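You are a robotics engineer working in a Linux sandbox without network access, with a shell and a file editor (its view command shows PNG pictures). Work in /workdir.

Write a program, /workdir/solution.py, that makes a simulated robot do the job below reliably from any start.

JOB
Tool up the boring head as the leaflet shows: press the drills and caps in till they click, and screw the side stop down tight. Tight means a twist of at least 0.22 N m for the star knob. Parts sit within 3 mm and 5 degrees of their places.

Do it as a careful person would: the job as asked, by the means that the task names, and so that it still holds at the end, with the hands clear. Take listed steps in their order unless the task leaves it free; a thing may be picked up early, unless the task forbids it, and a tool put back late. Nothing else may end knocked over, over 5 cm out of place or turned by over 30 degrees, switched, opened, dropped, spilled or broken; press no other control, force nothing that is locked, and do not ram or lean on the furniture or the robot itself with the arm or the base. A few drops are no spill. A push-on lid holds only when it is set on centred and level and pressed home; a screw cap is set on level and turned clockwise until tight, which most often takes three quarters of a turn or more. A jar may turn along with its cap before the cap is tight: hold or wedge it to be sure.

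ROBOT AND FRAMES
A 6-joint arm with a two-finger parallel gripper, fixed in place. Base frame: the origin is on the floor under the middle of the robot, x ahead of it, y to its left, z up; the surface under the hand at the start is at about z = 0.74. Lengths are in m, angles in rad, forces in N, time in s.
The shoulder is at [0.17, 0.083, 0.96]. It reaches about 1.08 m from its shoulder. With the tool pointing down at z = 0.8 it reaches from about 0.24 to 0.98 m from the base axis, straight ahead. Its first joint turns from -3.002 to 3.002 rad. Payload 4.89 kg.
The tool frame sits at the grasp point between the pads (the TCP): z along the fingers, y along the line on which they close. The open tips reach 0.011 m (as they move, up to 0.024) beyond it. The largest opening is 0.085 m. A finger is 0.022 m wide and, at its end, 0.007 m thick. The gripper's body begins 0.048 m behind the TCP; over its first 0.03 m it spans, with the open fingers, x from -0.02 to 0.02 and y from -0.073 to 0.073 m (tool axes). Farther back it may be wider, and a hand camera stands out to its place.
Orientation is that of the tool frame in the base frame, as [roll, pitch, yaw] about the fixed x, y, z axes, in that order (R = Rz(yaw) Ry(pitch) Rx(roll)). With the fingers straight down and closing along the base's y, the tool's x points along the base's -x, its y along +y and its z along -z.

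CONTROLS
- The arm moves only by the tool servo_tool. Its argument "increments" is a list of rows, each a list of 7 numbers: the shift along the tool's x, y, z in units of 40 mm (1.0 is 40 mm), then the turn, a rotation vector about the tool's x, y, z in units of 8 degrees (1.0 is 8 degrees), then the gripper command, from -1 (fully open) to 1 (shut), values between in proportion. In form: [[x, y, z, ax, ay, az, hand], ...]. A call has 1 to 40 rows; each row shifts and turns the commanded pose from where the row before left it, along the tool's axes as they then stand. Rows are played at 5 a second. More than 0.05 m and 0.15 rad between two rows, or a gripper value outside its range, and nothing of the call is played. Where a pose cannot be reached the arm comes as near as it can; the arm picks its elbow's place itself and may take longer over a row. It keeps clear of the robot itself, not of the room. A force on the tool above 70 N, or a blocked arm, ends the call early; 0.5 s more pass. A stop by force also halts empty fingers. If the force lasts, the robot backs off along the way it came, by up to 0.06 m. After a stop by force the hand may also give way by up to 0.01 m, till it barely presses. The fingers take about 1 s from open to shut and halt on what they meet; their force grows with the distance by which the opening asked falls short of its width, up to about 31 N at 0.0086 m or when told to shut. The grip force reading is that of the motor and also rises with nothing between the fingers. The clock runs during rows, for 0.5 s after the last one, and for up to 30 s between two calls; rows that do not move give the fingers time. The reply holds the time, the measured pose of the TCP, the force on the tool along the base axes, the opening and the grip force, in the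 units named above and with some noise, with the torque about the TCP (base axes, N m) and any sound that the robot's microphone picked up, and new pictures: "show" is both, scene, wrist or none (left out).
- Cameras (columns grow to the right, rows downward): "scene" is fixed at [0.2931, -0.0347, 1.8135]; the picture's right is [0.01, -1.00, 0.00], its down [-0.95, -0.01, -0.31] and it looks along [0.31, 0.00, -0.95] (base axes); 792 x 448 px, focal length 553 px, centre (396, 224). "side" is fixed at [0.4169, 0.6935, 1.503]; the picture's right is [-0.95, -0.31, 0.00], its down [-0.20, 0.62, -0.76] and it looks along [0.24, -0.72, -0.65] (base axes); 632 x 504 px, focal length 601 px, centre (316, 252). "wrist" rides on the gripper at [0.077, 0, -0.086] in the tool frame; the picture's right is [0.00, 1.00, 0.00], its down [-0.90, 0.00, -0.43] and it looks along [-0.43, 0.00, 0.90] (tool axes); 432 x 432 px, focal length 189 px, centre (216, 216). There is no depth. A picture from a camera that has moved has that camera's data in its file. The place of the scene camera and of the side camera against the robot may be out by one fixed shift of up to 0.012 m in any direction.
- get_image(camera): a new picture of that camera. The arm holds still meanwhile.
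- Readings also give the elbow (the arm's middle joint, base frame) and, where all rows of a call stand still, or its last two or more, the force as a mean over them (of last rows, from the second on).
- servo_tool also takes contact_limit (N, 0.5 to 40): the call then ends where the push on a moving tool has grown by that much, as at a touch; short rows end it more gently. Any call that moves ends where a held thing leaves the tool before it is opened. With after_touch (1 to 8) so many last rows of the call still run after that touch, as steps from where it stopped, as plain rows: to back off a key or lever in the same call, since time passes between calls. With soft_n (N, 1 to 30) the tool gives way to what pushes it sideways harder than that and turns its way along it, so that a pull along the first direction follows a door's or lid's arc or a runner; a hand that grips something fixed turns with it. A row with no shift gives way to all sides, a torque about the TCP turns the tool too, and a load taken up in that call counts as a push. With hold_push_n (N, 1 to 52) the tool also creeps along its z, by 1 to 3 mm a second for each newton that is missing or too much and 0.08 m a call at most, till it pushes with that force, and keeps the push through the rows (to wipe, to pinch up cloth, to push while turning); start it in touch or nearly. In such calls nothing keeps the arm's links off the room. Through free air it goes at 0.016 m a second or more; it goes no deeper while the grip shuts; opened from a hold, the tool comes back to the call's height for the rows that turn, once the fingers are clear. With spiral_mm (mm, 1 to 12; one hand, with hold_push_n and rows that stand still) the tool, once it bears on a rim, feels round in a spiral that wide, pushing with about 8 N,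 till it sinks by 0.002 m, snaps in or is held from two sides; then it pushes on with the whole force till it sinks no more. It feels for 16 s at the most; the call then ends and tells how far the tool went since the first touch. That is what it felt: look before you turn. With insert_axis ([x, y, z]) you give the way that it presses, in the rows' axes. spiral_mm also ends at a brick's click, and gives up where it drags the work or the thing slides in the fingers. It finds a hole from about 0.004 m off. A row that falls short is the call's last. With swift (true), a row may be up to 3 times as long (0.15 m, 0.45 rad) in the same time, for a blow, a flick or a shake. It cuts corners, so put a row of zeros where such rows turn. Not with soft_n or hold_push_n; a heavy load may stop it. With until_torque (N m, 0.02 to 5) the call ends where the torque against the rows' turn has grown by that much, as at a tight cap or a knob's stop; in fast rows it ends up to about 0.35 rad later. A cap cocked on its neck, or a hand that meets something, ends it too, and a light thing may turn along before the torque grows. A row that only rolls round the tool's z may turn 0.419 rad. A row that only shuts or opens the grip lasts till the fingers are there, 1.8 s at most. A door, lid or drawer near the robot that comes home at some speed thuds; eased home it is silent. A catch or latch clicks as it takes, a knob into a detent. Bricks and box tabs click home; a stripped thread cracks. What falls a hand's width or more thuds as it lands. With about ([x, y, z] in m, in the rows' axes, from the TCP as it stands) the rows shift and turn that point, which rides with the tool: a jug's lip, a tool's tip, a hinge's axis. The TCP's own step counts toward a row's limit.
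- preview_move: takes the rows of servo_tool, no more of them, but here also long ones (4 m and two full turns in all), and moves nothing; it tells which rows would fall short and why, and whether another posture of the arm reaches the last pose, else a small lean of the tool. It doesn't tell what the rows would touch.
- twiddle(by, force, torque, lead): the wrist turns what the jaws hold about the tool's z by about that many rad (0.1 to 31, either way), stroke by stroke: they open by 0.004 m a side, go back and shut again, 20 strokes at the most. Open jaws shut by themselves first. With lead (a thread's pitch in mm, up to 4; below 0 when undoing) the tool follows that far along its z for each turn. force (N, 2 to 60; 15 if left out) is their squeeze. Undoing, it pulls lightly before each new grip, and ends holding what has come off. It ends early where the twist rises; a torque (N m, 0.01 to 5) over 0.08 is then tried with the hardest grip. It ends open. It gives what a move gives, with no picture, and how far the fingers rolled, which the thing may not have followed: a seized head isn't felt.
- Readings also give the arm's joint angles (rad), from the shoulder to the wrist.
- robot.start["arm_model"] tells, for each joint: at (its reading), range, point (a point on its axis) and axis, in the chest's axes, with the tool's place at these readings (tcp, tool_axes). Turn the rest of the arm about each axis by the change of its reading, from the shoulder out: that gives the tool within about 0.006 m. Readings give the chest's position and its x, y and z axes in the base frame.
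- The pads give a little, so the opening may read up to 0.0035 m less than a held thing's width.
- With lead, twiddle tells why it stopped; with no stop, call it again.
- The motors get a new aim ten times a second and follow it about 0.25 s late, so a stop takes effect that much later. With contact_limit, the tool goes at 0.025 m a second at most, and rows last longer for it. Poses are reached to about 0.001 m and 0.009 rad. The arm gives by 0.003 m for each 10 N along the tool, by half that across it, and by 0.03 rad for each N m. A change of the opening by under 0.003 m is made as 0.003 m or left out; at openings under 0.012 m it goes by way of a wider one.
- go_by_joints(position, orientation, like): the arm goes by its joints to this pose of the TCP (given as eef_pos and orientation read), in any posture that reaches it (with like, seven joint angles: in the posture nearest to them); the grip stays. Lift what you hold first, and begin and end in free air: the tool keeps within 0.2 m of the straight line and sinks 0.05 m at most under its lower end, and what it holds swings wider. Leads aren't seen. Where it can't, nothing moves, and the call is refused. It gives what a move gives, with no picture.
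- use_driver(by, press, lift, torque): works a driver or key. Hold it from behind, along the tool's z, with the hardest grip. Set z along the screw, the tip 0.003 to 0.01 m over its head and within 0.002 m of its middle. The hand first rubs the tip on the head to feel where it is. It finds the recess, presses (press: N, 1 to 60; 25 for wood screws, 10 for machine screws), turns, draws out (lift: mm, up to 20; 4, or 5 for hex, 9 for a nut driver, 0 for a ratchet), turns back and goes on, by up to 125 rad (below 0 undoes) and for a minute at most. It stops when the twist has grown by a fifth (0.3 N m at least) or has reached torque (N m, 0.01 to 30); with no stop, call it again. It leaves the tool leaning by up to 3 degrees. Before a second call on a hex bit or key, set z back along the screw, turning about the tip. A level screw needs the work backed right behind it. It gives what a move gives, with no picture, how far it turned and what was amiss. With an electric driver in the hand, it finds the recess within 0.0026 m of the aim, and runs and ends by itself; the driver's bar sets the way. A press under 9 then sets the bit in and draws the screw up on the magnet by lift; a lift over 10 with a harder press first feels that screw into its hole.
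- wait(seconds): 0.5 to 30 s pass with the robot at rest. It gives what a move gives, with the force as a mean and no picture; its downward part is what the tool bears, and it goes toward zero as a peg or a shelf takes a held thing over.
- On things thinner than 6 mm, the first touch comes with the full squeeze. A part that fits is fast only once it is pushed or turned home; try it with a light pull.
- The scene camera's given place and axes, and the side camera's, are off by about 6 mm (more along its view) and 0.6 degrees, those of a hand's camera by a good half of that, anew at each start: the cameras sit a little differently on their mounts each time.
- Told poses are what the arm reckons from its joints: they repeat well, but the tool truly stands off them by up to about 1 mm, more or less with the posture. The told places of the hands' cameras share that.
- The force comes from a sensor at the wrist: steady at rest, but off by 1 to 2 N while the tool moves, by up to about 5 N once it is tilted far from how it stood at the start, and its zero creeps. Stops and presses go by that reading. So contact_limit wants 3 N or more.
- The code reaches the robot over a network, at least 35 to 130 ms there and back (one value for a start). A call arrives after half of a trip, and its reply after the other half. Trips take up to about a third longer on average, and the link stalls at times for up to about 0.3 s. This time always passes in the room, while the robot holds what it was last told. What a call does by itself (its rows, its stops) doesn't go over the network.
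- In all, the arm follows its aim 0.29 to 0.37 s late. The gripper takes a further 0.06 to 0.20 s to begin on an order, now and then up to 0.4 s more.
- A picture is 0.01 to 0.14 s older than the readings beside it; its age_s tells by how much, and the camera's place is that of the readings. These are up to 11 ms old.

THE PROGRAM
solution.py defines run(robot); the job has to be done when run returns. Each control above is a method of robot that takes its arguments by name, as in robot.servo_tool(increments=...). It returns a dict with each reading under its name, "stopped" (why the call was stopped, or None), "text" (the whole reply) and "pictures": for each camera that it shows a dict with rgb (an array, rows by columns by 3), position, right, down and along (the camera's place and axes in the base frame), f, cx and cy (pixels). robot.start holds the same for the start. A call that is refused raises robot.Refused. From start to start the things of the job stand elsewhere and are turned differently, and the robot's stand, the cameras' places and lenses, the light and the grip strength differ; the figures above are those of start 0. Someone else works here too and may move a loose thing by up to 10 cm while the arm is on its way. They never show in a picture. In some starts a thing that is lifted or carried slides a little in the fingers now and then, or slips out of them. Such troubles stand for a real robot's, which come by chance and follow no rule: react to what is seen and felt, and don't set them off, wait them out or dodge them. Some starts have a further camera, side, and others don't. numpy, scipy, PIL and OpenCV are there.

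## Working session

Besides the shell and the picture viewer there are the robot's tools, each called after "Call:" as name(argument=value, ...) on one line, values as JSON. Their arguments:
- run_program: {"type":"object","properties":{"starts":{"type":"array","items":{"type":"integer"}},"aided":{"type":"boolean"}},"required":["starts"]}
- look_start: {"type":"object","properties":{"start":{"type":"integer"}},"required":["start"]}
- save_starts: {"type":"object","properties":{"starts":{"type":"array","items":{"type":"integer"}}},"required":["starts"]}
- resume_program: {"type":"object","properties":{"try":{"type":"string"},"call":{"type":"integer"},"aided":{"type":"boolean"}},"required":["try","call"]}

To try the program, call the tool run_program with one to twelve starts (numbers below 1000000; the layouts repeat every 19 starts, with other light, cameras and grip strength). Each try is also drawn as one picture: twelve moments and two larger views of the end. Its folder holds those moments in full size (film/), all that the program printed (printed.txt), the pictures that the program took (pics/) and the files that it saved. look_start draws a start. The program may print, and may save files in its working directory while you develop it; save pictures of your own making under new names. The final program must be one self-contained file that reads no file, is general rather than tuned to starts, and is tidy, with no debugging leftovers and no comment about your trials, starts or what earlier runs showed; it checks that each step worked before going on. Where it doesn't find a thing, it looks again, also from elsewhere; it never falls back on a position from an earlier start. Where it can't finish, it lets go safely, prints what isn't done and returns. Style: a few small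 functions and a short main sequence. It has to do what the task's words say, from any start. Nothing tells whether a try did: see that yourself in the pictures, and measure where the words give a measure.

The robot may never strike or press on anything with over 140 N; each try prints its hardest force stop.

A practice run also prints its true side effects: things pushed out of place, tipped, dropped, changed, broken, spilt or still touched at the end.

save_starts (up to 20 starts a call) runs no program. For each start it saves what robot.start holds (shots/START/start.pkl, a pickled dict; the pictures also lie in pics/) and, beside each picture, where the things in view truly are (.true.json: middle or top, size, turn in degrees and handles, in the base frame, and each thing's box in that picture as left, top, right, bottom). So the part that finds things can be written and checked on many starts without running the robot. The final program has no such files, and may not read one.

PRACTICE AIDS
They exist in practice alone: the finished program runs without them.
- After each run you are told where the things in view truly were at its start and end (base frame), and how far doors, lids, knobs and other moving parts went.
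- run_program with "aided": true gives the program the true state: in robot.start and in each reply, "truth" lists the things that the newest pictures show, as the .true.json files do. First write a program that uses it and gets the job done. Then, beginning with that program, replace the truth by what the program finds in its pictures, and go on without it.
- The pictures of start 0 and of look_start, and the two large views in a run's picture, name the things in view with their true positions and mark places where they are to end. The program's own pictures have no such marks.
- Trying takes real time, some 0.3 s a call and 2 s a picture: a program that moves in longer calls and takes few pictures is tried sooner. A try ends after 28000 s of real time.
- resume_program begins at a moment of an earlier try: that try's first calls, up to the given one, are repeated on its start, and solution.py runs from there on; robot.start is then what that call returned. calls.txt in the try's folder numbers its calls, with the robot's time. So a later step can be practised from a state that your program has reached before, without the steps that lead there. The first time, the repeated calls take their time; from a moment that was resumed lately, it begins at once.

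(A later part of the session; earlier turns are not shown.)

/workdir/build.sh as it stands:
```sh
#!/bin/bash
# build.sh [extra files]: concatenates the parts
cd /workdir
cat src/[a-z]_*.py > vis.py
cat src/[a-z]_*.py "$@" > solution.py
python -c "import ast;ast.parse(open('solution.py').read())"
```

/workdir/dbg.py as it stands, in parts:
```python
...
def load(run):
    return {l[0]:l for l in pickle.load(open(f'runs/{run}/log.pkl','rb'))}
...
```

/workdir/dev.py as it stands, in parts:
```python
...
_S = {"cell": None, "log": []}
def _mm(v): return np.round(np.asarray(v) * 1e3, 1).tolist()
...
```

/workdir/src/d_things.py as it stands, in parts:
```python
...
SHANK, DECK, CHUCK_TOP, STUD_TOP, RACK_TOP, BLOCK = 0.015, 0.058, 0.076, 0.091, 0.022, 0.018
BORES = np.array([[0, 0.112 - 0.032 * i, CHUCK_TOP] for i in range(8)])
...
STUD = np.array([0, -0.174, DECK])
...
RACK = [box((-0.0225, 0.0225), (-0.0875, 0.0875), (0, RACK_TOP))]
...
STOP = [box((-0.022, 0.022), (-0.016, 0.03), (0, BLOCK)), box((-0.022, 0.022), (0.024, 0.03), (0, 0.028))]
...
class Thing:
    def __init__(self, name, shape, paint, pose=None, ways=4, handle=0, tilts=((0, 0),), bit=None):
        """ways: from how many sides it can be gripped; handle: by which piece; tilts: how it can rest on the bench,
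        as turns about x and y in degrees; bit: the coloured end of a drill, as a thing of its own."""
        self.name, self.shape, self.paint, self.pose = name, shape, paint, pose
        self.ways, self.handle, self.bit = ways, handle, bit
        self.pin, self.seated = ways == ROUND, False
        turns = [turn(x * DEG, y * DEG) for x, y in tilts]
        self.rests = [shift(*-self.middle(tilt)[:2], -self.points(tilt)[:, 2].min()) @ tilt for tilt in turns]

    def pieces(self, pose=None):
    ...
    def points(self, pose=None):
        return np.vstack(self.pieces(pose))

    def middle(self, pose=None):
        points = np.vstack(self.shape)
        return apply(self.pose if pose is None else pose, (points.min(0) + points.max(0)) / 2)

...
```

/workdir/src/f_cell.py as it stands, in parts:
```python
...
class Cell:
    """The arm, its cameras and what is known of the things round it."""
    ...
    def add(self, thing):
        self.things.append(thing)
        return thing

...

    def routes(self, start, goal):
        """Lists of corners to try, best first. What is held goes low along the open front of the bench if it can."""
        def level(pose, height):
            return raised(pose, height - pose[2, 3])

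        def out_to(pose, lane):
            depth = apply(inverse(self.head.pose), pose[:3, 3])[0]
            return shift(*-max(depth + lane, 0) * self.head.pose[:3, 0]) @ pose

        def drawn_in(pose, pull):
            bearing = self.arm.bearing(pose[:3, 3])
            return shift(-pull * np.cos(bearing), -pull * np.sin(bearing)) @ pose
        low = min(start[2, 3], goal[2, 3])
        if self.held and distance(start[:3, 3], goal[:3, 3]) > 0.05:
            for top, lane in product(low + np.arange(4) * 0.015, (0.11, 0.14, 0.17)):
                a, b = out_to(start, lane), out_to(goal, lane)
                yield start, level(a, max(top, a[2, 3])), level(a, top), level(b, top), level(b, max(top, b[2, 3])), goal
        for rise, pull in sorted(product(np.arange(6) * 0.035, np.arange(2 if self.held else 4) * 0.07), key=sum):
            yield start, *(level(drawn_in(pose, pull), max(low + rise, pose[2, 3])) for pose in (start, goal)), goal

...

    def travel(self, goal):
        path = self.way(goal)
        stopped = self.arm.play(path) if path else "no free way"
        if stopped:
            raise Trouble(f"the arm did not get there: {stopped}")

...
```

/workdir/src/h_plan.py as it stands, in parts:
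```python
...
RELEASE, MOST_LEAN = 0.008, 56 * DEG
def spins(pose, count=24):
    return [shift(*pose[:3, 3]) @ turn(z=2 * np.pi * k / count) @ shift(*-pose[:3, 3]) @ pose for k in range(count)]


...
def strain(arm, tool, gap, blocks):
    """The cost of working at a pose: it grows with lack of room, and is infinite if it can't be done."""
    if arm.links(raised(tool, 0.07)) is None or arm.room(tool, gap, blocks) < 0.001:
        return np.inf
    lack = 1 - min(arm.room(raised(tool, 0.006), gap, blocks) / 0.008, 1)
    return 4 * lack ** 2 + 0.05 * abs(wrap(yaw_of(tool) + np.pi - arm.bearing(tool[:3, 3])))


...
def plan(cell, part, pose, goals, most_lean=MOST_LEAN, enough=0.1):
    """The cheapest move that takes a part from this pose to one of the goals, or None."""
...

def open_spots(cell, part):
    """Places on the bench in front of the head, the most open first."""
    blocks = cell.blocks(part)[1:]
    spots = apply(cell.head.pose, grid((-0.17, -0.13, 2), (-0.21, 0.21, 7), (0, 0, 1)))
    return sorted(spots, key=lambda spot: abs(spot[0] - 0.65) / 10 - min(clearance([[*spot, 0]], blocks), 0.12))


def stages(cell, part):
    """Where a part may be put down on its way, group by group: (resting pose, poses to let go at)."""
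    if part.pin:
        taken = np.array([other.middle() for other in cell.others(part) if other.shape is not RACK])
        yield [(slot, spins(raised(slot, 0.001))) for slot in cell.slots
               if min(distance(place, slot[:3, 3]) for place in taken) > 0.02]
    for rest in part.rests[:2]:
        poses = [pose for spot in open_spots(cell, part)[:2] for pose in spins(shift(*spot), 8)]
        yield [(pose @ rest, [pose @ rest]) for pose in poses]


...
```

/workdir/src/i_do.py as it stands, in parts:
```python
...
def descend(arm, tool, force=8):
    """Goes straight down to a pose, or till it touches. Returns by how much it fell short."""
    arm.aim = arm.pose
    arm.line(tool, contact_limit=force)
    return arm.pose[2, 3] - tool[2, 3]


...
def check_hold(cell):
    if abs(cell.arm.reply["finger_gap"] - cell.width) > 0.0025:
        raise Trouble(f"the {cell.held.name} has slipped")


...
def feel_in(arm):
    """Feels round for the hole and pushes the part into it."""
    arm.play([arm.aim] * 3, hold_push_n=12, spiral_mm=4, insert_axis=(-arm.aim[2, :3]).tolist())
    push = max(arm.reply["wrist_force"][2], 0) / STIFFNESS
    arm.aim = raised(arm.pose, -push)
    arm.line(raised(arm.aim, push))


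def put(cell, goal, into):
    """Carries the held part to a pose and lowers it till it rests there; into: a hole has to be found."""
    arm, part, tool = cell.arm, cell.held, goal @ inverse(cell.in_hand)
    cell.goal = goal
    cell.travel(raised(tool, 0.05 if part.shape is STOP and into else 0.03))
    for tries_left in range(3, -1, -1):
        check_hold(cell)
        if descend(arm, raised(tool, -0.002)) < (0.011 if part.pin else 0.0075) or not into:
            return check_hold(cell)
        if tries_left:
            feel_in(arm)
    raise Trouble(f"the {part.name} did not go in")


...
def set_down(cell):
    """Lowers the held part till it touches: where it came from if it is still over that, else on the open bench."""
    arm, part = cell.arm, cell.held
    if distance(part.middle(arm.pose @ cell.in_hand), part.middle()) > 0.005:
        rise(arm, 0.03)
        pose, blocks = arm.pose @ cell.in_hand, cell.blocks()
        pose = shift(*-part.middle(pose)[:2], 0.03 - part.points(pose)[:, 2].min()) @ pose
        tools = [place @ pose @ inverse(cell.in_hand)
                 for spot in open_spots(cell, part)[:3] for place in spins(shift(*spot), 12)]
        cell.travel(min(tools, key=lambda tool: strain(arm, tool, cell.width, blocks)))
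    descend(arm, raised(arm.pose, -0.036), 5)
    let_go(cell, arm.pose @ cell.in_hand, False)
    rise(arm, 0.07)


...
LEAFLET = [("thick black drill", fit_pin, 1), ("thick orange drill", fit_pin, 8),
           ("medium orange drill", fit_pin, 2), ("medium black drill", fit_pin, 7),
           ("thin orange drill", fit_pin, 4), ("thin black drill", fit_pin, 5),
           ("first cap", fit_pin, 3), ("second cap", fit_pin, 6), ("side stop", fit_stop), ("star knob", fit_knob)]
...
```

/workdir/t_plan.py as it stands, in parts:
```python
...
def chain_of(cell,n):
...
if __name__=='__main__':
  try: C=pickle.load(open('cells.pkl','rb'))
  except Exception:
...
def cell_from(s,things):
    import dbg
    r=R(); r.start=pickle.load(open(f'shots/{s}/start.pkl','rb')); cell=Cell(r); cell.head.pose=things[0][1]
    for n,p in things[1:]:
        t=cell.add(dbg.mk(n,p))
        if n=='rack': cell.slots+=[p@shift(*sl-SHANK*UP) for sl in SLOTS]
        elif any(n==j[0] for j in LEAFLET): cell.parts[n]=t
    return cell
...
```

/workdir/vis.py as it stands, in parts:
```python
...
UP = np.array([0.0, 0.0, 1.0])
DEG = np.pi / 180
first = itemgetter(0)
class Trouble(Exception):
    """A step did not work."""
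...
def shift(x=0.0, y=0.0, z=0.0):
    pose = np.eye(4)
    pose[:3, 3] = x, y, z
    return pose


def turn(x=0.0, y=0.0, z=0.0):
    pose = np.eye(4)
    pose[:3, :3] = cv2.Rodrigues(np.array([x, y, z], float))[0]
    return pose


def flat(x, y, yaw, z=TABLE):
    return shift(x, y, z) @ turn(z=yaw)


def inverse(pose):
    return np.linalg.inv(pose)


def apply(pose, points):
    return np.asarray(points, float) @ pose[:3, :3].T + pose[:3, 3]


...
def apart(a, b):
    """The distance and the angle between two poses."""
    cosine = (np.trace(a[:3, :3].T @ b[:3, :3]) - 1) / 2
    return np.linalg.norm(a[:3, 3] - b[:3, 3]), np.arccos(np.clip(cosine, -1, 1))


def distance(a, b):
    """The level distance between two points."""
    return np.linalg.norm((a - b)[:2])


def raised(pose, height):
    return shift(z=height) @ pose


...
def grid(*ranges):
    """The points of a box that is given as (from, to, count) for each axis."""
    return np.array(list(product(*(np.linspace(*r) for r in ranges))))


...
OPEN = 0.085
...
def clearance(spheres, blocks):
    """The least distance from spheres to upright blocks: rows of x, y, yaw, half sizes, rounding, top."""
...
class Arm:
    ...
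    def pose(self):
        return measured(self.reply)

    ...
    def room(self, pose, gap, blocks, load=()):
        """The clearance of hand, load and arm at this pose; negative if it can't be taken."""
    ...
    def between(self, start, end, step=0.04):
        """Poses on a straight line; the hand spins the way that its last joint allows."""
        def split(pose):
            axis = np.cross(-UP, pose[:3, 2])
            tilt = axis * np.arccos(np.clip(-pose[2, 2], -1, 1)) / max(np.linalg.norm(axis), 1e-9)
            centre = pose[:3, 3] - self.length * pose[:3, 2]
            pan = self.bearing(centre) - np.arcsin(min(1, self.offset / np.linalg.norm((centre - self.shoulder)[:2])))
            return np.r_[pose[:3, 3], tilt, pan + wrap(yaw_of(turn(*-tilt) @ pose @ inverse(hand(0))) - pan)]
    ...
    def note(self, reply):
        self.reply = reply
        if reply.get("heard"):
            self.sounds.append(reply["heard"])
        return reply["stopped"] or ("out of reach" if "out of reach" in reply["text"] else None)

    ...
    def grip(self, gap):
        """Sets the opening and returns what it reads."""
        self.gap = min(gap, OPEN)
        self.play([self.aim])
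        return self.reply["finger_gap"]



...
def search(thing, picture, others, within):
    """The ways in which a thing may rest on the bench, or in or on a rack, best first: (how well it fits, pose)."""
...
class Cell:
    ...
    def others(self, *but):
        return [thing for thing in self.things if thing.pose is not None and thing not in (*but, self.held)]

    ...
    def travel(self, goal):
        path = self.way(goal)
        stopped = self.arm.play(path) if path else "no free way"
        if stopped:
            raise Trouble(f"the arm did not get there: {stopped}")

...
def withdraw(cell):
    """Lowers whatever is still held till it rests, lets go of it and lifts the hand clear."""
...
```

```bash
cd /workdir && python - <<'EOF'
p='src/h_plan.py'; s=open(p).read()
a=s.index('def open_spots(')
s=s[:a]+'''def aside(cell, part, pose):
    """Poses in the most open places in front of the head, for a part that is tilted as at this pose."""
    blocks = cell.blocks(part)[1:]
    spots = apply(cell.head.pose, grid((-0.17, -0.13, 2), (-0.21, 0.21, 7), (0, 0, 1)))
    spots = sorted(spots, key=lambda spot: abs(spot[0] - 0.65) / 10 - min(clearance([[*spot, 0]], blocks), 0.12))
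    return [place @ part.grounded(pose) for spot in spots[:2] for place in spins(shift(*spot), 8)]


def stages(cell, part):
    """Where a part may be put down on its way, group by group: (resting pose, poses to let go at)."""
    if part.pin:
        taken = [other.middle() for other in cell.others(part) if other.shape is not RACK]
        yield [(slot, spins(raised(slot, 0.001))) for slot in cell.slots
               if min(distance(place, slot[:3, 3]) for place in taken) > 0.02]
    for rest in part.rests[:2] + [part.pose]:
        yield [(pose, [pose]) for pose in aside(cell, part, rest)]


def next_move(cell, part, goals, most_lean):
    """The first move of the shortest chain of moves that brings a part to a goal, and whether it is the last."""
    move = plan(cell, part, part.pose, goals, most_lean)
    if move:
        return move, True
    for group in stages(cell, part):
        staged = [pose for rest, poses in group if plan(cell, part, rest, goals, most_lean, 99) for pose in poses]
        if staged:
            goals, most_lean = staged, MOST_LEAN
            move = plan(cell, part, part.pose, goals)
            if move:
                return move, False
    move = plan(cell, part, part.pose, aside(cell, part, part.pose))
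    if move:
        return move, False
    raise Trouble(f"there is no way to grip the {part.name}")
'''
s=s.replace('for rest in part.rests[:2] + [part.pose]:','for rest in part.rests[:2]:')
open(p,'w').write(s)
p='src/d_things.py'; s=open(p).read()
s=s.replace('''        turns = [turn(x * DEG, y * DEG) for x, y in tilts]
        self.rests = [shift(*-self.middle(tilt)[:2], -self.points(tilt)[:, 2].min()) @ tilt for tilt in turns]
''','''        self.rests = [self.grounded(turn(x * DEG, y * DEG)) for x, y in tilts]

    def grounded(self, pose):
        """The same tilt and turn, resting on the plane z = 0 with the middle over the origin."""
        return shift(*-self.middle(pose)[:2], -self.points(pose)[:, 2].min()) @ pose
''')
open(p,'w').write(s)
p='src/i_do.py'; s=open(p).read()
a=s.index('        pose, blocks = arm.pose @ cell.in_hand, cell.blocks()'); b=s.index('    descend(arm, raised(arm.pose, -0.036), 5)')
s=s[:a]+'''        tools = [pose @ inverse(cell.in_hand) for pose in aside(cell, part, arm.pose @ cell.in_hand)]
        cell.travel(raised(min(tools, key=lambda tool: strain(arm, raised(tool, 0.01), cell.width, cell.blocks())), 0.03))
'''+s[b:]
a=s.index('    for tries_left in range(3, -1, -1):'); b=s.index('    raise Trouble(f"the {part.name} did not go in")')
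s=s[:a]+'''    for enough in [0.0045] + 3 * [0.011 if part.pin else 0.0075]:
        short = descend(arm, raised(tool, -0.002))
        check_hold(cell)
        if short < enough or not into:
            return
        feel_in(arm)
'''+s[b:]
s=s.replace('''    cell.travel(raised(tool, 0.05 if part.shape is STOP and into else 0.03))
''','''    cell.travel(raised(tool, 0.05 if part.shape is STOP and into else 0.03))
    check_hold(cell)
''')
open(p,'w').write(s)
EOF
./build.sh dev.py; cat > t_flip.py <<'EOF'
from t_plan import *
import dbg
rng=np.random.default_rng(int(sys.argv[2]) if len(sys.argv)>2 else 0)
if sys.argv[1]=='runs':
    for a in sys.argv[3:]:
        run,name=a.split(':'); L=dbg.load(run); l=L[max(L)]; cell=cell_from(int(run.split('start')[1])%19,l[8]); t0=time.time()
        print(run,chain_of(cell,name),round(time.time()-t0))
    sys.exit()
C=pickle.load(open('cells.pkl','rb')); name=sys.argv[1]
for k in range(int(sys.argv[3])):
    s=rng.choice(list(C)); cell=cell_from(s,C[s]); H=cell.head.pose
    for n,step,*w in LEAFLET:
        if n==name: break
        cell.parts[n].pose=H@shift(*BORES[w[0]-1]-SHANK*UP) if w else H@shift(*STUD)
    part=cell.parts[name]; blocks=cell.blocks(part)[1:]
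    while True:
        r=rng.integers(len(part.rests)); 
        if part.pin and rng.random()<0.8: r=0
        x,y,yaw=rng.uniform(-0.13,0.13),rng.uniform(-0.45,0.4),rng.uniform(0,360)
        part.pose=H@flat(x,y,yaw*DEG,0)@part.rests[r]
        P=part.points(); P=np.vstack([P,(P+P[::-1])/2]); c=clearance(np.column_stack([P,np.zeros(len(P))]),blocks)
        if 0<c<(0.008 if k%2 else 0.04): break
    t0=time.time(); o=chain_of(cell,name)
    print(s,f'rest{r} x{x*1e3:.0f} y{y*1e3:.0f} yaw{yaw:.0f} c{c*1e3:.0f}',re.sub(r' r\S+ z\d+','',o) if (re:=__import__('re')) else o,round(time.time()-t0),flush=True)
EOF
python t_flip.py runs 0 "018_start2:star knob" "018_start8:star knob" "018_start15:side stop"; (timeout 500 python t_flip.py "medium black drill" 1 24 > v/f1.txt &  timeout 500 python t_flip.py "star knob" 1 20 > v/f2.txt; wait); cat v/f1.txt v/f2.txt
```

```text
018_start2 [0,0 w36 r10,21 z153] 0
018_start8 [0,0 w38 r13,19 z133][-45,45 w38 r20,19 z66][0,0 w36 r26,21 z153] 2
018_start15 [0,0 w44 r8,12 z125][-45,45 w44 r13,8 z134] 2
8 rest0 x-95 y-107 yaw73 c38 [35,-55 w19] 0
3 rest0 x58 y10 yaw100 c7 FAIL 7
13 rest0 x108 y-416 yaw190 c22 [35,-55 w19] 0
15 rest0 x38 y162 yaw301 c0 [12,12 w19][-45,45 w19] 4
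17 rest0 x103 y-91 yaw212 c26 [12,12 w19][-53,37 w19] 3
1 rest0 x85 y-310 yaw135 c7 [-53,37 w19] 0
15 rest0 x-84 y-113 yaw2 c1 [24,24 w41][-45,45 w19] 4
5 rest0 x89 y-118 yaw351 c8 [-24,-24 w19 r11,10 NOWAY2][-35,55 w19] 4
6 rest0 x-76 y319 yaw6 c39 [0,0 w19][-53,37 w19] 4
13 rest0 x-36 y-370 yaw216 c4 [45,-45 w19] 0
0 rest0 x97 y-94 yaw30 c19 [-35,55 w19] 0
6 rest0 x-39 y192 yaw24 c4 [35,-55 w19] 0
11 rest0 x-26 y355 yaw234 c7 [0,0 w78][-53,37 w19] 4
2 rest1 x-21 y-225 yaw7 c8 [0,0 w19] 0
9 rest0 x99 y-274 yaw202 c4 [45,-45 w19] 0
8 rest0 x-20 y-428 yaw60 c0 [35,-55 w19] 0
3 rest0 x75 y-23 yaw81 c20 [0,0 w78 r12,13 NOWAY2][-53,37 w19] 4
13 rest0 x-88 y-155 yaw30 c4 [0,0 w19][-53,37 w19] 3
17 rest0 x80 y-251 yaw306 c15 [0,0 w19][-35,55 w19 r11,8 NOWAY2] 3
1 rest0 x71 y149 yaw311 c8 [0,0 w78][-53,37 w19] 4
6 rest0 x76 y-179 yaw266 c6 FAIL 8
5 rest0 x55 y192 yaw28 c3 [0,0 w78][-35,55 w19] 4
16 rest0 x97 y-219 yaw239 c26 [-53,37 w19] 0
3 rest0 x88 y180 yaw350 c8 [12,12 w19][-53,37 w19] 4
8 rest2 x117 y-327 yaw342 c10 [35,-55 w38][0,0 w36] 1
3 rest2 x125 y367 yaw261 c7 [45,45 w42][45,-45 w38][0,0 w36] 2
8 rest2 x92 y54 yaw94 c34 [0,0 w38][35,-55 w38][0,0 w36] 2
11 rest2 x-62 y-92 yaw38 c6 [35,-55 w38][0,0 w36] 1
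0 rest1 x-31 y166 yaw235 c4 [45,-45 w36][0,0 w36] 1
11 rest1 x71 y222 yaw273 c7 [45,-45 w36][0,0 w36] 1
13 rest2 x-56 y186 yaw159 c11 [0,0 w38][-45,45 w38][0,0 w36] 2
13 rest0 x26 y-229 yaw95 c8 [0,0 w36] 0
1 rest3 x-89 y-122 yaw7 c31 [24,-45 w38][0,0 w36] 1
11 rest4 x66 y-163 yaw48 c6 [0,0 w18][45,-45 w18][45,-45 w36][0,0 w36] 4
1 rest1 x-42 y293 yaw151 c21 [0,0 w36][-45,45 w36][0,0 w36] 2
11 rest4 x66 y-394 yaw60 c0 [45,-45 w18][45,-45 w36][0,0 w36] 2
16 rest2 x88 y-403 yaw139 c22 [45,-45 w32][45,-45 w36][0,0 w36] 2
17 rest0 x-59 y40 yaw290 c7 [0,0 w36] 0
1 rest2 x107 y-12 yaw109 c34 [12,12 w38][-45,45 w38][0,0 w36] 2
2 rest2 x4 y-228 yaw141 c2 [45,-45 w32][-45,45 w36][0,0 w36] 2
9 rest2 x-89 y-215 yaw151 c26 [45,-45 w32][-35,55 w36][0,0 w36] 2
0 rest2 x56 y23 yaw152 c2 [-35,55 w38][0,0 w36] 1
1 rest4 x93 y-262 yaw60 c27 [12,12 w18][45,-45 w18][-45,45 w36][0,0 w36] 4
16 rest0 x72 y340 yaw314 c1 [24,24 w36][0,0 w36] 1
```

```bash
cd /workdir && python - <<'EOF'
p='src/f_cell.py'; s=open(p).read()
a=s.index('    def routes(self'); b=s.index('    def travel(self, goal):')
s=s[:a]+'''    def routes(self, start, goal, free):
        """Lists of corners to try, best first. What is held goes low along the open front of the bench if it can."""
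        def level(pose, height):
            return raised(pose, max(height - pose[2, 3], 0))

        def out_to(pose, lane):
            depth = apply(inverse(self.head.pose), pose[:3, 3])[0]
            return shift(*-max(depth + lane, 0) * self.head.pose[:3, 0]) @ pose

        def drawn_in(pose, pull):
            bearing = self.arm.bearing(pose[:3, 3])
            return shift(-pull * np.cos(bearing), -pull * np.sin(bearing)) @ pose

        def ways_out(pose):
            steps = np.random.default_rng(0).uniform([-0.3, -0.3, 0.02, -0.6, -0.6], [0.3, 0.3, 0.25, 0.6, 0.6], (300, 5))
            ends = (shift(*pose[:3, 3] + step[:3]) @ turn(*step[3:]) @ shift(*-pose[:3, 3]) @ pose for step in steps)
            return [end for end in ends if free(pose, end)]
        low = min(start[2, 3], goal[2, 3])
        if self.held and distance(start[:3, 3], goal[:3, 3]) > 0.05:
            for top, lane in product(low + np.arange(4) * 0.015, (0.11, 0.14, 0.17)):
                a, b = out_to(start, lane), out_to(goal, lane)
                yield start, level(a, top), raised(a, top - a[2, 3]), raised(b, top - b[2, 3]), level(b, top), goal
        for rise, pull in sorted(product(np.arange(6) * 0.035, np.arange(2 if self.held else 4) * 0.07), key=sum):
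            yield start, *(level(drawn_in(pose, pull), low + rise) for pose in (start, goal)), goal
        if self.held:
            for a, b in sorted(product(ways_out(start), ways_out(goal)), key=lambda ends: ends[0][2, 3] + ends[1][2, 3]):
                yield start, a, b, goal

    def way(self, goal):
        """A path to the goal that keeps clear of everything, or None."""
        arm, blocks, load = self.arm, self.blocks(), self.load()
        ends = [(end, arm.room(end, arm.gap, blocks, load)) for end in (arm.aim, goal)]

        def margin(pose):
            return min([0.015] + [room - 0.002 for end, room in ends if apart(pose, end)[0] < 0.06])

        def free(a, b):
            return all(arm.room(pose, arm.gap, blocks, load) > margin(pose) for pose in arm.between(a, b, 0.015))
        for corners in self.routes(arm.aim, goal, free) if ends[1][1] > 0 else ():
            legs = [leg for leg in zip(corners, corners[1:]) if sum(apart(*leg)) > 1e-4]
            if all(free(*leg) for leg in legs):
                step = 0.02 if self.held else 0.04
                return [pose for leg in legs for pose in arm.between(*leg, step) + [leg[1]]] or [goal]
        return None

'''+s[b:]
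open(p,'w').write(s)
EOF
./build.sh dev.py; timeout 550 python t_flip.py "medium black drill" 1 19 | sed -n '8p;17p;19p'
```

```text
5 rest0 x89 y-118 yaw351 c8 [-24,-24 w19][-35,55 w19] 6
3 rest0 x75 y-23 yaw81 c20 [0,0 w78][-53,37 w19] 7
17 rest0 x80 y-251 yaw306 c15 [0,0 w19][-35,55 w19] 5
```

```bash
cd /workdir && python - <<'EOF'
p='src/f_cell.py'; s=open(p).read()
s=s.replace('''            for a, b in sorted(product(ways_out(start), ways_out(goal)), key=lambda ends: ends[0][2, 3] + ends[1][2, 3]):
                yield start, a, b, goal
''','''            for a, b in product(ways_out(start), ways_out(goal)):
                yield start, a, b, goal
''')
s=s.replace('''            return [end for end in ends if free(pose, end)]
''','''            return sorted((end for end in ends if free(pose, end)), key=lambda end: end[2, 3])[:25]
''')
open(p,'w').write(s)
EOF
cat > stress2.py <<'EOF'

# ================= stress (practice only): one drop per pin, just before its chuck =================
LEAFLET[:] = LEAFLET[:8]
_done = set()
_travel = Cell.travel
_rng = None
def _travel2(self, goal):
    global _rng
    if self.held and self.held.name not in _done and abs(apply(inverse(self.head.pose), self.goal[:3, 3])[0]) < 0.003 and self.goal[2, 3] > 0.79:
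        if _rng is None: _rng = np.random.default_rng(int(abs(self.head.pose[:2, 3].sum()) * 1e7) % 100000)
        _done.add(self.held.name); arm = self.arm
        back = _rng.uniform(0.0, 0.045); dx = self.head.pose[:3, 0]
        _travel(self, shift(*-(back + 0.06) * dx) @ goal)
        rows = []; aim = arm.aim
        for i in range(1, 5):
            pose = shift(*-max(back + 0.06 - 0.02 * i, 0) * dx) @ goal
            step, aim = inverse(aim) @ pose, pose
            rows.append(np.r_[step[:3, 3] / 0.04, 0, 0, 0, 1 if i < 3 else 1 - 2 * 0.034 / OPEN].tolist())
        arm.note(self.robot.servo_tool(increments=rows)); arm.aim = arm.pose; arm.grip(0)
        raise Trouble(f"DROP {back * 1e3:.0f}")
    return _travel(self, goal)
Cell.travel = _travel2
TRIES = 3
_persist = persist
def persist(cell, step, *a):
    try: return _persist(cell, step, *a)
    except Trouble as e:
        if step is survey: raise
        print("LOST", a[0].name); a[0].pose = None; withdraw(cell)
_ff = find_fallen
def find_fallen(cell):
    name = cell.held.name
    try: _ff(cell)
    finally:
        l = _S["log"][-1]; T = [t for t in l[9] or [] if t["name"] == name or name[-3:] == t["name"][-3:] == "cap"]
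        print(" FELL", name, [(_mm(apply(inverse(cell.head.pose), t["centre"])), t["tilt"]) for t in T])
EOF
./build.sh dev.py stress2.py
```

```text
(no output)
```

Call:
run_program(starts=[21,23,24,26,29,31], aided=true)

```text
start 21: the program ran to its end; ended at 933 s after 381 calls; force stops 0; side effects: bh tool2 on the floor; bh tool4 on the floor; picture: runs/019_start21/film.png
truly, at the start (base frame, m): side stop middle [0.646, 0.045, 0.754], turned -37.0 degrees; thick black drill middle [0.9, 0.294, 0.786], turned -90.0 degrees; medium orange drill middle [0.9, -0.252, 0.786], turned -90.0 degrees; blanking cap middle [0.783, 0.297, 0.75], turned 87.0 degrees; thin orange drill middle [0.9, 0.252, 0.786], turned -90.0 degrees; thin black drill middle [0.9, -0.336, 0.786], turned -90.0 degrees; blanking cap middle [0.819, -0.5, 0.75], turned -3.0 degrees; medium black drill middle [0.9, 0.378, 0.786], turned -90.0 degrees; thick orange drill middle [0.9, -0.294, 0.786], turned -90.0 degrees; star knob middle [0.99, -0.286, 0.756], turned 169.0 degrees
truly, at the end (base frame, m): side stop middle [0.646, 0.045, 0.754], turned -37.0 degrees; thick black drill middle [0.875, 0.14, 0.84], turned 57.0 degrees; medium orange drill middle [0.443, 0.123, 0.01], turned 1.0 degrees; blanking cap middle [0.825, 0.095, 0.752], turned -97.0 degrees; thin orange drill middle [0.338, 0.003, 0.01], turned 171.0 degrees; thin black drill middle [0.814, 0.062, 0.755], turned -12.0 degrees; blanking cap middle [0.874, -0.017, 0.824], turned 19.0 degrees; medium black drill middle [0.875, -0.052, 0.84], turned 25.0 degrees; thick orange drill middle [0.875, -0.084, 0.84], turned 123.0 degrees; star knob middle [0.99, -0.286, 0.756], turned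 169.0 degrees; set-up card middle [1.163, 0.262, 0.829], turned -80.0 degrees
Try 2: the thick black drill is not where it was.
Try 1: DROP 41.
Try 2: the arm did not get there: stopped in row 23: the held thing left the tool; the commanded pose is now the measured one.
Try 1: DROP 40.
Try 2: the medium orange drill could not be made out.
Try 3: the medium orange drill could not be made out.
LOST medium orange drill
Try 1: DROP 36.
Try 1: DROP 17.
Try 2: the thin orange drill is not where it was.
Try 3: the thin orange drill was not found.
LOST thin orange drill
Try 1: DROP 1.
Try 2: the thin black drill is not where it was.
Try 3: the thin black drill was not found.
LOST thin black drill
Try 1: DROP 18.
Try 2: the first cap is not where it was.
Try 3: the first cap is not where it was.
LOST first cap
Try 1: DROP 4.
Try 2: the fingers met something beside the second cap.
Try 3: the fingers met something beside the second cap.
LOST second cap
The head is tooled up.

start 23: the program ran to its end; ended at 873 s after 383 calls; force stops 1, the hardest at 70 N; side effects: none; picture: runs/019_start23/film.png
truly, at the start (base frame, m): side stop middle [0.868, -0.005, 0.754], turned -17.0 degrees; thick black drill middle [0.8, 0.294, 0.786], turned -90.0 degrees; medium orange drill middle [0.8, -0.252, 0.786], turned -90.0 degrees; blanking cap middle [0.884, 0.231, 0.75], turned -141.0 degrees; thin orange drill middle [0.8, 0.252, 0.786], turned -90.0 degrees; thin black drill middle [0.8, -0.336, 0.786], turned -90.0 degrees; blanking cap middle [0.675, -0.175, 0.75], turned 55.0 degrees; medium black drill middle [0.8, 0.378, 0.786], turned -90.0 degrees; thick orange drill middle [0.8, -0.294, 0.786], turned -90.0 degrees; star knob middle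 [0.892, -0.205, 0.756], turned 93.0 degrees
truly, at the end (base frame, m): side stop middle [0.868, -0.005, 0.754], turned -17.0 degrees; thick black drill middle [0.724, 0.14, 0.779], turned 136.0 degrees; medium orange drill middle [0.775, 0.108, 0.84], turned -179.0 degrees; blanking cap middle [0.499, -0.091, 0.75], turned -176.0 degrees; thin orange drill middle [0.775, 0.044, 0.84], turned 154.0 degrees; thin black drill middle [0.775, 0.012, 0.84], turned -122.0 degrees; blanking cap middle [0.775, -0.02, 0.817], turned -69.0 degrees; medium black drill middle [0.763, -0.067, 0.807], turned -94.0 degrees; thick orange drill middle [0.775, -0.084, 0.84], turned 119.0 degrees; star knob middle [0.892, -0.205, 0.756], turned 93.0 degrees; leaflet middle [1.066, -0.209, 0.873], turned -94.0 degrees
made out.
Try 3: the thick black drill could not be made out.
LOST thick black drill
Try 1: DROP 28.
Try 1: the medium orange drill has slipped.
Try 2: the arm did not get there: stopped in row 26: the held thing left the tool; the commanded pose is now the measured one.
Try 1: DROP 21.
Try 2: the medium black drill could not be made out.
Try 3: the medium black drill could not be made out.
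LOST medium black drill
Try 1: the arm did not get there: stopped in row 13: the held thing left the tool; the commanded pose is now the measured one.
Try 2: the arm did not get there: stopped in row 21: the held thing left the tool; the commanded pose is now the measured one.
Try 1: DROP 26.
Try 2: the thin black drill is not where it was.
Try 1: DROP 38.
Try 2: the arm did not get there: no free way.
Try 3: the arm did not get there: no free way.
LOST first cap
Try 1: DROP 30.
The head is tooled up.

start 24: the program ran to its end; ended at 704 s after 294 calls; force stops 1, the hardest at 105 N; side effects: none; picture: runs/019_start24/film.png
truly, at the start (base frame, m): side stop middle [0.676, -0.017, 0.754], turned -79.0 degrees; thick black drill middle [0.8, 0.294, 0.786], turned -90.0 degrees; medium orange drill middle [0.8, -0.252, 0.786], turned -90.0 degrees; blanking cap middle [0.694, 0.277, 0.75], turned 128.0 degrees; thin orange drill middle [0.8, 0.252, 0.786], turned -90.0 degrees; thin black drill middle [0.8, -0.336, 0.786], turned -90.0 degrees; blanking cap middle [0.671, -0.339, 0.75], turned -178.0 degrees; medium black drill middle [0.8, 0.378, 0.786], turned -90.0 degrees; thick orange drill middle [0.8, -0.294, 0.786], turned -90.0 degrees; star knob middle [0.628, -0.252, 0.756], turned -158.0 degrees
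truly, at the end (base frame, m): side stop middle [0.645, -0.077, 0.754], turned -108.0 degrees; thick black drill middle [0.892, 0.297, 0.749], turned -2.0 degrees; medium orange drill middle [0.725, 0.106, 0.779], turned -108.0 degrees; blanking cap middle [0.775, 0.076, 0.817], turned 10.0 degrees; thin orange drill middle [0.728, 0.048, 0.777], turned -74.0 degrees; thin black drill middle [0.775, 0.012, 0.84], turned -79.0 degrees; blanking cap middle [0.593, 0.065, 0.75], turned 45.0 degrees; medium black drill middle [0.764, -0.066, 0.808], turned -103.0 degrees; thick orange drill middle [0.775, -0.084, 0.84], turned -146.0 degrees; star knob middle [0.628, -0.252, 0.756], turned -158.0 degrees
Try 1: DROP 2.
Try 2: there is no way to grip the thick black drill.
Try 3: there is no way to grip the thick black drill.
LOST thick black drill
Try 1: DROP 27.
Try 1: DROP 41.
Try 2: the medium orange drill is not where it was.
Try 3: the medium orange drill is not where it was.
LOST medium orange drill
Try 1: DROP 16.
Try 2: the medium black drill is not where it was.
Try 3: the medium black drill is not where it was.
LOST medium black drill
Try 1: DROP 28.
Try 2: there is no way to grip the thin orange drill.
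Try 3: there is no way to grip the thin orange drill.
LOST thin orange drill
Try 1: DROP 0.
Try 2: the thin black drill is not properly in the fingers.
Try 1: DROP 30.
Try 1: DROP 4.
Try 2: the arm did not get there: no free way.
Try 3: the arm did not get there: no free way.
LOST second cap
The head is tooled up.

start 26: the program ran to its end; ended at 881 s after 410 calls; force stops 0; side effects: bh tool3 on the floor; bh tool6 on the floor; bh tool7 on the floor; picture: runs/019_start26/film.png
truly, at the start (base frame, m): side stop middle [0.742, 0.364, 0.754], turned -179.0 degrees; thick black drill middle [0.9, 0.394, 0.786], turned -90.0 degrees; medium orange drill middle [0.9, -0.152, 0.786], turned -90.0 degrees; blanking cap middle [0.784, 0.033, 0.75], turned -160.0 degrees; thin orange drill middle [0.9, 0.352, 0.786], turned -90.0 degrees; thin black drill middle [0.9, -0.236, 0.786], turned -90.0 degrees; blanking cap middle [0.771, -0.04, 0.75], turned -113.0 degrees; medium black drill middle [0.9, 0.478, 0.786], turned -90.0 degrees; thick orange drill middle [0.9, -0.194, 0.786], turned -90.0 degrees; star knob middle [0.995, 0.054, 0.756], turned 13.0 degrees
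truly, at the end (base frame, m): 
Try 1: DROP 32.
Try 1: DROP 3.
Try 1: DROP 34.
Try 1: DROP 43.
Try 2: the medium black drill could not be made out.
Try 3: the medium black drill could not be made out.
LOST medium black drill
Try 1: DROP 27.
Try 2: the thin orange drill is not where it was.
Try 1: DROP 20.
Try 1: the first cap was not found.
Try 2: the first cap was not found.
Try 3: the first cap was not found.
LOST first cap
Try 1: DROP 25.
Try 2: the second cap is not properly in the fingers.
Try 3: the second cap is not properly in the fingers.
LOST second cap
The head is tooled up.

start 29: the program ran to its end; ended at 840 s after 361 calls; force stops 1, the hardest at 70 N; side effects: none; picture: runs/019_start29/film.png
truly, at the start (base frame, m): side stop middle [0.801, 0.415, 0.754], turned -15.0 degrees; thick black drill middle [0.8, 0.244, 0.786], turned -90.0 degrees; medium orange drill middle [0.8, -0.302, 0.786], turned -90.0 degrees; blanking cap middle [0.878, -0.066, 0.75], turned -153.0 degrees; thin orange drill middle [0.8, 0.202, 0.786], turned -90.0 degrees; thin black drill middle [0.8, -0.386, 0.786], turned -90.0 degrees; blanking cap middle [0.604, -0.148, 0.75], turned 138.0 degrees; medium black drill middle [0.8, 0.328, 0.786], turned -90.0 degrees; thick orange drill middle [0.8, -0.344, 0.786], turned -90.0 degrees; star knob middle [0.824, -0.533, 0.756], turned -20.0 degrees
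truly, at the end (base frame, m): side stop middle [0.801, 0.415, 0.754], turned -15.0 degrees; thick black drill middle [0.775, 0.09, 0.84], turned 170.0 degrees; medium orange drill middle [0.764, 0.043, 0.807], turned 84.0 degrees; blanking cap middle [0.683, -0.04, 0.75], turned 101.0 degrees; thin orange drill middle [0.775, 0.058, 0.84], turned 65.0 degrees; thin black drill middle [0.775, 0.026, 0.84], turned -150.0 degrees; blanking cap middle [0.694, -0.063, 0.75], turned 8.0 degrees; medium black drill middle [0.775, -0.102, 0.84], turned -34.0 degrees; thick orange drill middle [0.694, 0.014, 0.749], turned -7.0 degrees; star knob middle [0.824, -0.533, 0.756], turned -20.0 degrees; leaflet middle [1.046, -0.268, 0.873], turned -98.0 degrees
Try 1: DROP 5.
Try 1: DROP 44.
Try 2: the thick orange drill could not be made out.
Try 3: the thick orange drill could not be made out.
LOST thick orange drill
Try 1: DROP 13.
Try 1: DROP 9.
Try 1: the thin orange drill is not where it was.
Try 2: DROP 5.
Try 3: the thin orange drill is not where it was.
LOST thin orange drill
Try 1: DROP 40.
Try 2: the thin black drill is not properly in the fingers.
Try 3: the thin black drill has slipped.
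LOST thin black drill
Try 1: DROP 25.
Try 1: the arm did not get there: stopped in row 4: the held thing left the tool; the commanded pose is now the measured one.
Try 2: DROP 15.
Try 3: the fingers met something beside the second cap.
LOST second cap
The head is tooled up.

start 31: the program ran to its end; ended at 1607 s after 670 calls; force stops 1, the hardest at 79 N; side effects: bh tool5 on the floor; picture: runs/019_start31/film.png
truly, at the start (base frame, m): side stop middle [0.614, 0.448, 0.754], turned 95.0 degrees; thick black drill middle [0.85, 0.394, 0.786], turned -90.0 degrees; medium orange drill middle [0.85, -0.152, 0.786], turned -90.0 degrees; blanking cap middle [0.935, 0.38, 0.75], turned 42.0 degrees; thin orange drill middle [0.85, 0.352, 0.786], turned -90.0 degrees; thin black drill middle [0.85, -0.236, 0.786], turned -90.0 degrees; blanking cap middle [0.741, 0.021, 0.75], turned 127.0 degrees; medium black drill middle [0.85, 0.478, 0.786], turned -90.0 degrees; thick orange drill middle [0.85, -0.194, 0.786], turned -90.0 degrees; star knob middle [0.716, 0.125, 0.756], turned 172.0 degrees
truly, at the end (base frame, m): side stop middle [0.614, 0.448, 0.754], turned 95.0 degrees; thick black drill middle [0.825, 0.24, 0.84], turned 87.0 degrees; medium orange drill middle [0.825, 0.208, 0.84], turned 46.0 degrees; blanking cap middle [0.612, 0.045, 0.75], turned 96.0 degrees; thin orange drill middle [0.825, 0.144, 0.84], turned 122.0 degrees; thin black drill middle [0.252, 0.243, 0.01], turned 111.0 degrees; blanking cap middle [0.654, -0.081, 0.756], turned -119.0 degrees; medium black drill middle [0.825, 0.048, 0.84], turned 126.0 degrees; thick orange drill middle [0.541, -0.129, 0.749], turned 61.0 degrees;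 star knob middle [0.708, 0.124, 0.754], turned -92.0 degrees; leaflet middle [1.018, -0.18, 0.873], turned -96.0 degrees
Try 1: DROP 18.
Try 1: DROP 43.
Try 2: the thick orange drill could not be made out.
Try 3: the thick orange drill could not be made out.
LOST thick orange drill
Try 1: DROP 26.
Try 1: DROP 8.
Try 1: DROP 29.
Try 1: DROP 1.
Try 2: the thin black drill is not where it was.
Try 3: the thin black drill could not be made out.
LOST thin black drill
Try 1: DROP 38.
Try 2: the first cap could not be got hold of.
Try 3: the first cap could not be got hold of.
LOST first cap
Try 1: DROP 16.
Try 2: the second cap could not be got hold of.
Try 3: the second cap could not be got hold of.
LOST second cap
The head is tooled up.
```

```bash
cd /workdir; for s in 21 23 24 26 29 31; do echo "== $s"; grep -h "^Try\|^LOST\| FELL" runs/019_start$s/dev.txt | sed 's/the arm did not get there: stopped in row .*/SLIP/; s/^Try [0-9]: //; s/ drill//; s/\.[0-9]\([],]\)/\1/g; s/the [a-z]* [a-z]* //' | tr '\n' ' ' | sed 's/DROP/\nDROP/g' | cut -c1-200; echo; done
```

```text
== 21

DROP 22.  FELL thick black [([-135, 139, 8], 93)] is not where it was. 
DROP 41.  FELL thick orange [([-108, -95, 8], 93)] SLIP  FELL thick orange [([-76, -54, 8], 93)] 
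DROP 40.  FELL medium orange [([-433, 95, -731], 90)] could not be made out. could not be made out. LOST medium orange 
DROP 36.  FELL medium black [([-118, -83, 9], 90)] 
DROP 17.  FELL thin orange [([-537, -24, -731], 90)] is not where it was. was not found. LOST thin orange 
DROP 1.  FELL thin black [([-22, -13, 96], 0)] is not where it was. was not found. LOST thin black 
DROP 18.  FELL first cap [([-50, 51, 11], 97), ([-55, -526, 9], 90)] is not where it was. is not where it was. LOST first cap 
DROP 4.  FELL second cap [([-52, 66, 11], 98), ([-1, -43, 83], 74)] something beside the second cap. something beside the second cap. LOST second cap 

== 23

DROP 28.  FELL thick black [([-50, 112, 37], 0)] could not be made out. could not be made out. LOST thick black 
DROP 28.  FELL thick orange [([-118, -77, 7], 93)] has slipped. SLIP  FELL medium orange [([-171, 40, 8], 90)] 
DROP 21.  FELL medium black [([-11, -94, 65], 90)] could not be made out. could not be made out. LOST medium black SLIP SLIP  FELL thin orange [([-169, 54, 8], 90)] 
DROP 26.  FELL thin black [([-55, -17, 37], 0)] is not where it was. 
DROP 38.  FELL first cap [([109, 203, 8], 90), ([-216, 45, 8], 90)] not get there: no free way. not get there: no free way. LOST first cap 
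DROP 30.  FELL second cap [([-275, -118, 8], 90), ([-216, 45, 8], 90)] 

== 24

DROP 2.  FELL thick black [([116, 269, 8], 93)] there is no way to grip the thick black. there is no way to grip the thick black. LOST thick black 
DROP 27.  FELL thick orange [([-135, -85, 8], 93)] 
DROP 41.  FELL medium orange [([-50, 78, 38], 0)] is not where it was. is not where it was. LOST medium orange 
DROP 16.  FELL medium black [([-11, -94, 67], 90)] is not where it was. is not where it was. LOST medium black 
DROP 28.  FELL thin orange [([-47, 20, 36], 26)] there is no way to grip the thin orange. there is no way to grip the thin orange. LOST thin orange 
DROP 0.  FELL thin black [([-116, -6, 9], 90)] is not properly in the fingers. 
DROP 30.  FELL first cap [([-91, 11, 9], 90), ([-104, -366, 9], 90)] 
DROP 4.  FELL second cap [([-0, 48, 76], 0), ([-182, 37, 9], 90)] not get there: no free way. not get there: no free way. LOST second cap 

== 26

DROP 32.  FELL thick black [([-125, 175, 7], 93)] 
DROP 3.  FELL thick orange [([-89, -37, 7], 93)] 
DROP 34.  FELL medium orange [([-187, 218, 7], 90)] 
DROP 43.  FELL medium black [] could not be made out. could not be made out. LOST medium black 
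DROP 27.  FELL thin orange [] is not where it was. 
DROP 20.  FELL thin black [] was not found. was not found. was not found. LOST first cap 
DROP 25.  FELL second cap [] is not properly in the fingers.  FELL second cap [] is not properly in the fingers. LOST second cap 

== 29

DROP 5.  FELL thick black [([109, 211, 8], 93)] 
DROP 44.  FELL thick orange [([-61, -111, 38], 0)] could not be made out. could not be made out. LOST thick orange 
DROP 13.  FELL medium orange [([-10, 64, 66], 90)] 
DROP 9. is not where it was. 
DROP 5.  FELL thin orange [([-0, 79, 99], 0)] is not where it was. LOST thin orange 
DROP 40.  FELL thin black [([-56, 39, 9], 90)] is not properly in the fingers. has slipped. LOST thin black 
DROP 25.  FELL first cap [([-30, 48, 73], 0), ([-171, -126, 9], 90)] SLIP 
DROP 15.  FELL second cap [([-93, -12, 9], 90), ([-81, -41, 9], 90)] something beside the second cap. LOST second cap 

== 31

DROP 18.  FELL thick black [([-139, 29, 7], 93)] 
DROP 43.  FELL thick orange [([-49, -110, 36], 19)] could not be made out. could not be made out. LOST thick orange 
DROP 26.  FELL medium orange [([-307, 35, 8], 90)] 
DROP 8.  FELL medium black [([-106, -57, 8], 90)] 
DROP 29.  FELL thin orange [([-113, 51, 8], 90)] 
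DROP 1.  FELL thin black [([-573, 114, -731], 90)] is not where it was. could not be made out. LOST thin black 
DROP 38.  FELL first cap [([109, 252, 8], 90), ([-122, 38, 14], 180)] could not be got hold of. could not be got hold of. LOST first cap 
DROP 16.  FELL second cap [([-213, -82, 8], 90), ([-171, -210, 14], 180)] could not be got hold of. could not be got hold of. LOST second cap 
```

```bash
cd /workdir && cat > slips.py <<'EOF'
import sys,re,glob,pickle
from vis import *
for d in sorted(sum([glob.glob(f'runs/{r}_start*') for r in sys.argv[1:]],[])):
    T=open(d+'/dev.txt').read(); m=re.search(r'< survey \[(.*?)\] (\S+)',T)
    if not m: continue
    h=np.array(m.group(1).split(),float); H=flat(h[0],h[1],float(m.group(2))*DEG); out=[]; name=''
    for l in T.split('\n'):
        if l.startswith('> take'): name=''.join(w[0] for w in l.split()[2:])
        if 'left the tool' in l and l.startswith('  ') and 'p=' in l:
            p=np.array(eval(re.search(r'p=(\[.*?\])',l).group(1))); out.append(name+str(np.round(apply(inverse(H),p)*1e3).astype(int).tolist()).replace(' ',''))
    print(d[5:],T.count('> take'),' '.join(out))
EOF
python slips.py 017 018 019 | awk 'NF>2'; n=$(grep -n "no free way" runs/019_start23/dev.txt | head -1 | cut -d: -f1); sed -n "$((n-12)),+14p" runs/019_start23/dev.txt | cut -c1-170;  n=$(grep -n "could not be got hold" runs/019_start31/dev.txt | head -1 | cut -d: -f1); sed -n "$((n-50)),+50p" runs/019_start31/dev.txt | grep "^<\|pic" | cut -c1-170
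```

```text
017_start0 15 mbd[-110,-58,79] mbd[-182,209,57] mbd[-162,180,86] fc[-169,-118,89] sc[-158,167,73]
017_start1 17 mod[-64,-280,89] mbd[-111,304,97]
017_start11 15 mbd[-50,-80,135] fc[-169,211,59]
017_start3 15 sc[-110,-289,77]
017_start6 18 mbd[-169,201,79] sk[-169,-213,72]
017_start9 22 sc[-110,-162,82]
018_start14 10 ss[79,-118,137]
019_start21 20 tod[-109,-129,87]
019_start23 19 mod[25,-280,79] mod[-169,42,56] tod[-110,174,81] tod[-111,0,73]
019_start29 20 tbd[-191,212,24] fc[-42,-19,127]
> next_move first cap
< last=True leans 45 45 width 20.0 open 36.0 goal [0.7744 0.0755 0.8025] cpu 0.1
> take first cap
  303 servo n=14  t=690 p=[0.5822, 0.0719, 0.8075] err=[0.7, -0.9, -0.2] a=0.008 gap=36.3 F=[-2, 0, 2]  
> still_there first cap
  304 pic wrist
> settle first cap
< settle 0.9103 (array([0.5568, 0.0725, 0.75  ]), 90)
< still_there 1.0 (array([0.5568, 0.0725, 0.75  ]), 90)
  305 servo n=1 {'contact_limit': 8} t=693 p=[0.5806, 0.0727, 0.7672] err=[-0.6, -0.2, -0.5] a=0.006 gap=36.3 F=[-2, 0, 2]  
  306 servo n=1  t=694 p=[0.5808, 0.0727, 0.7675] err=[-0.4, -0.2, -0.2] a=0.006 gap=19.5 F=[-2, 0, 3]  
  307 servo n=1  t=696 p=[0.5815, 0.0729, 0.7976] err=[0.3, 0.0, -0.1] a=0.006 gap=19.5 F=[-2, 0, 1]   T:inhand err tool[-0.4, 0.3, -0.3] tilt 90 yaw -91.0
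< bring TROUBLE the arm did not get there: no free way
Try 2: the arm did not get there: no free way.
> recover 
  388 pic wrist
  390 pic wrist
< settle 0.8151 (array([ 0.6547, -0.0825,  0.756 ]), 180)
< locate  (array([ 0.6547, -0.0825,  0.756 ]), 180)
< last=False leans 0 0 width 19.8 open 35.8 goal [ 0.6552 -0.0824  0.7732] cpu 8.8
  392 pic wrist
< still_there 1.0 (array([ 0.6547, -0.0825,  0.756 ]), 180)
  401 pic wrist
  403 pic wrist
< settle 0.8045 (array([ 0.6549, -0.0835,  0.756 ]), 180)
< locate  (array([ 0.6549, -0.0835,  0.756 ]), 180)
< last=False leans 0 0 width 19.8 open 35.8 goal [ 0.6552 -0.0824  0.7732] cpu 8.9
  405 pic wrist
< still_there 1.0 (array([ 0.6549, -0.0835,  0.756 ]), 180)
< bring TROUBLE the first cap could not be got hold of
```

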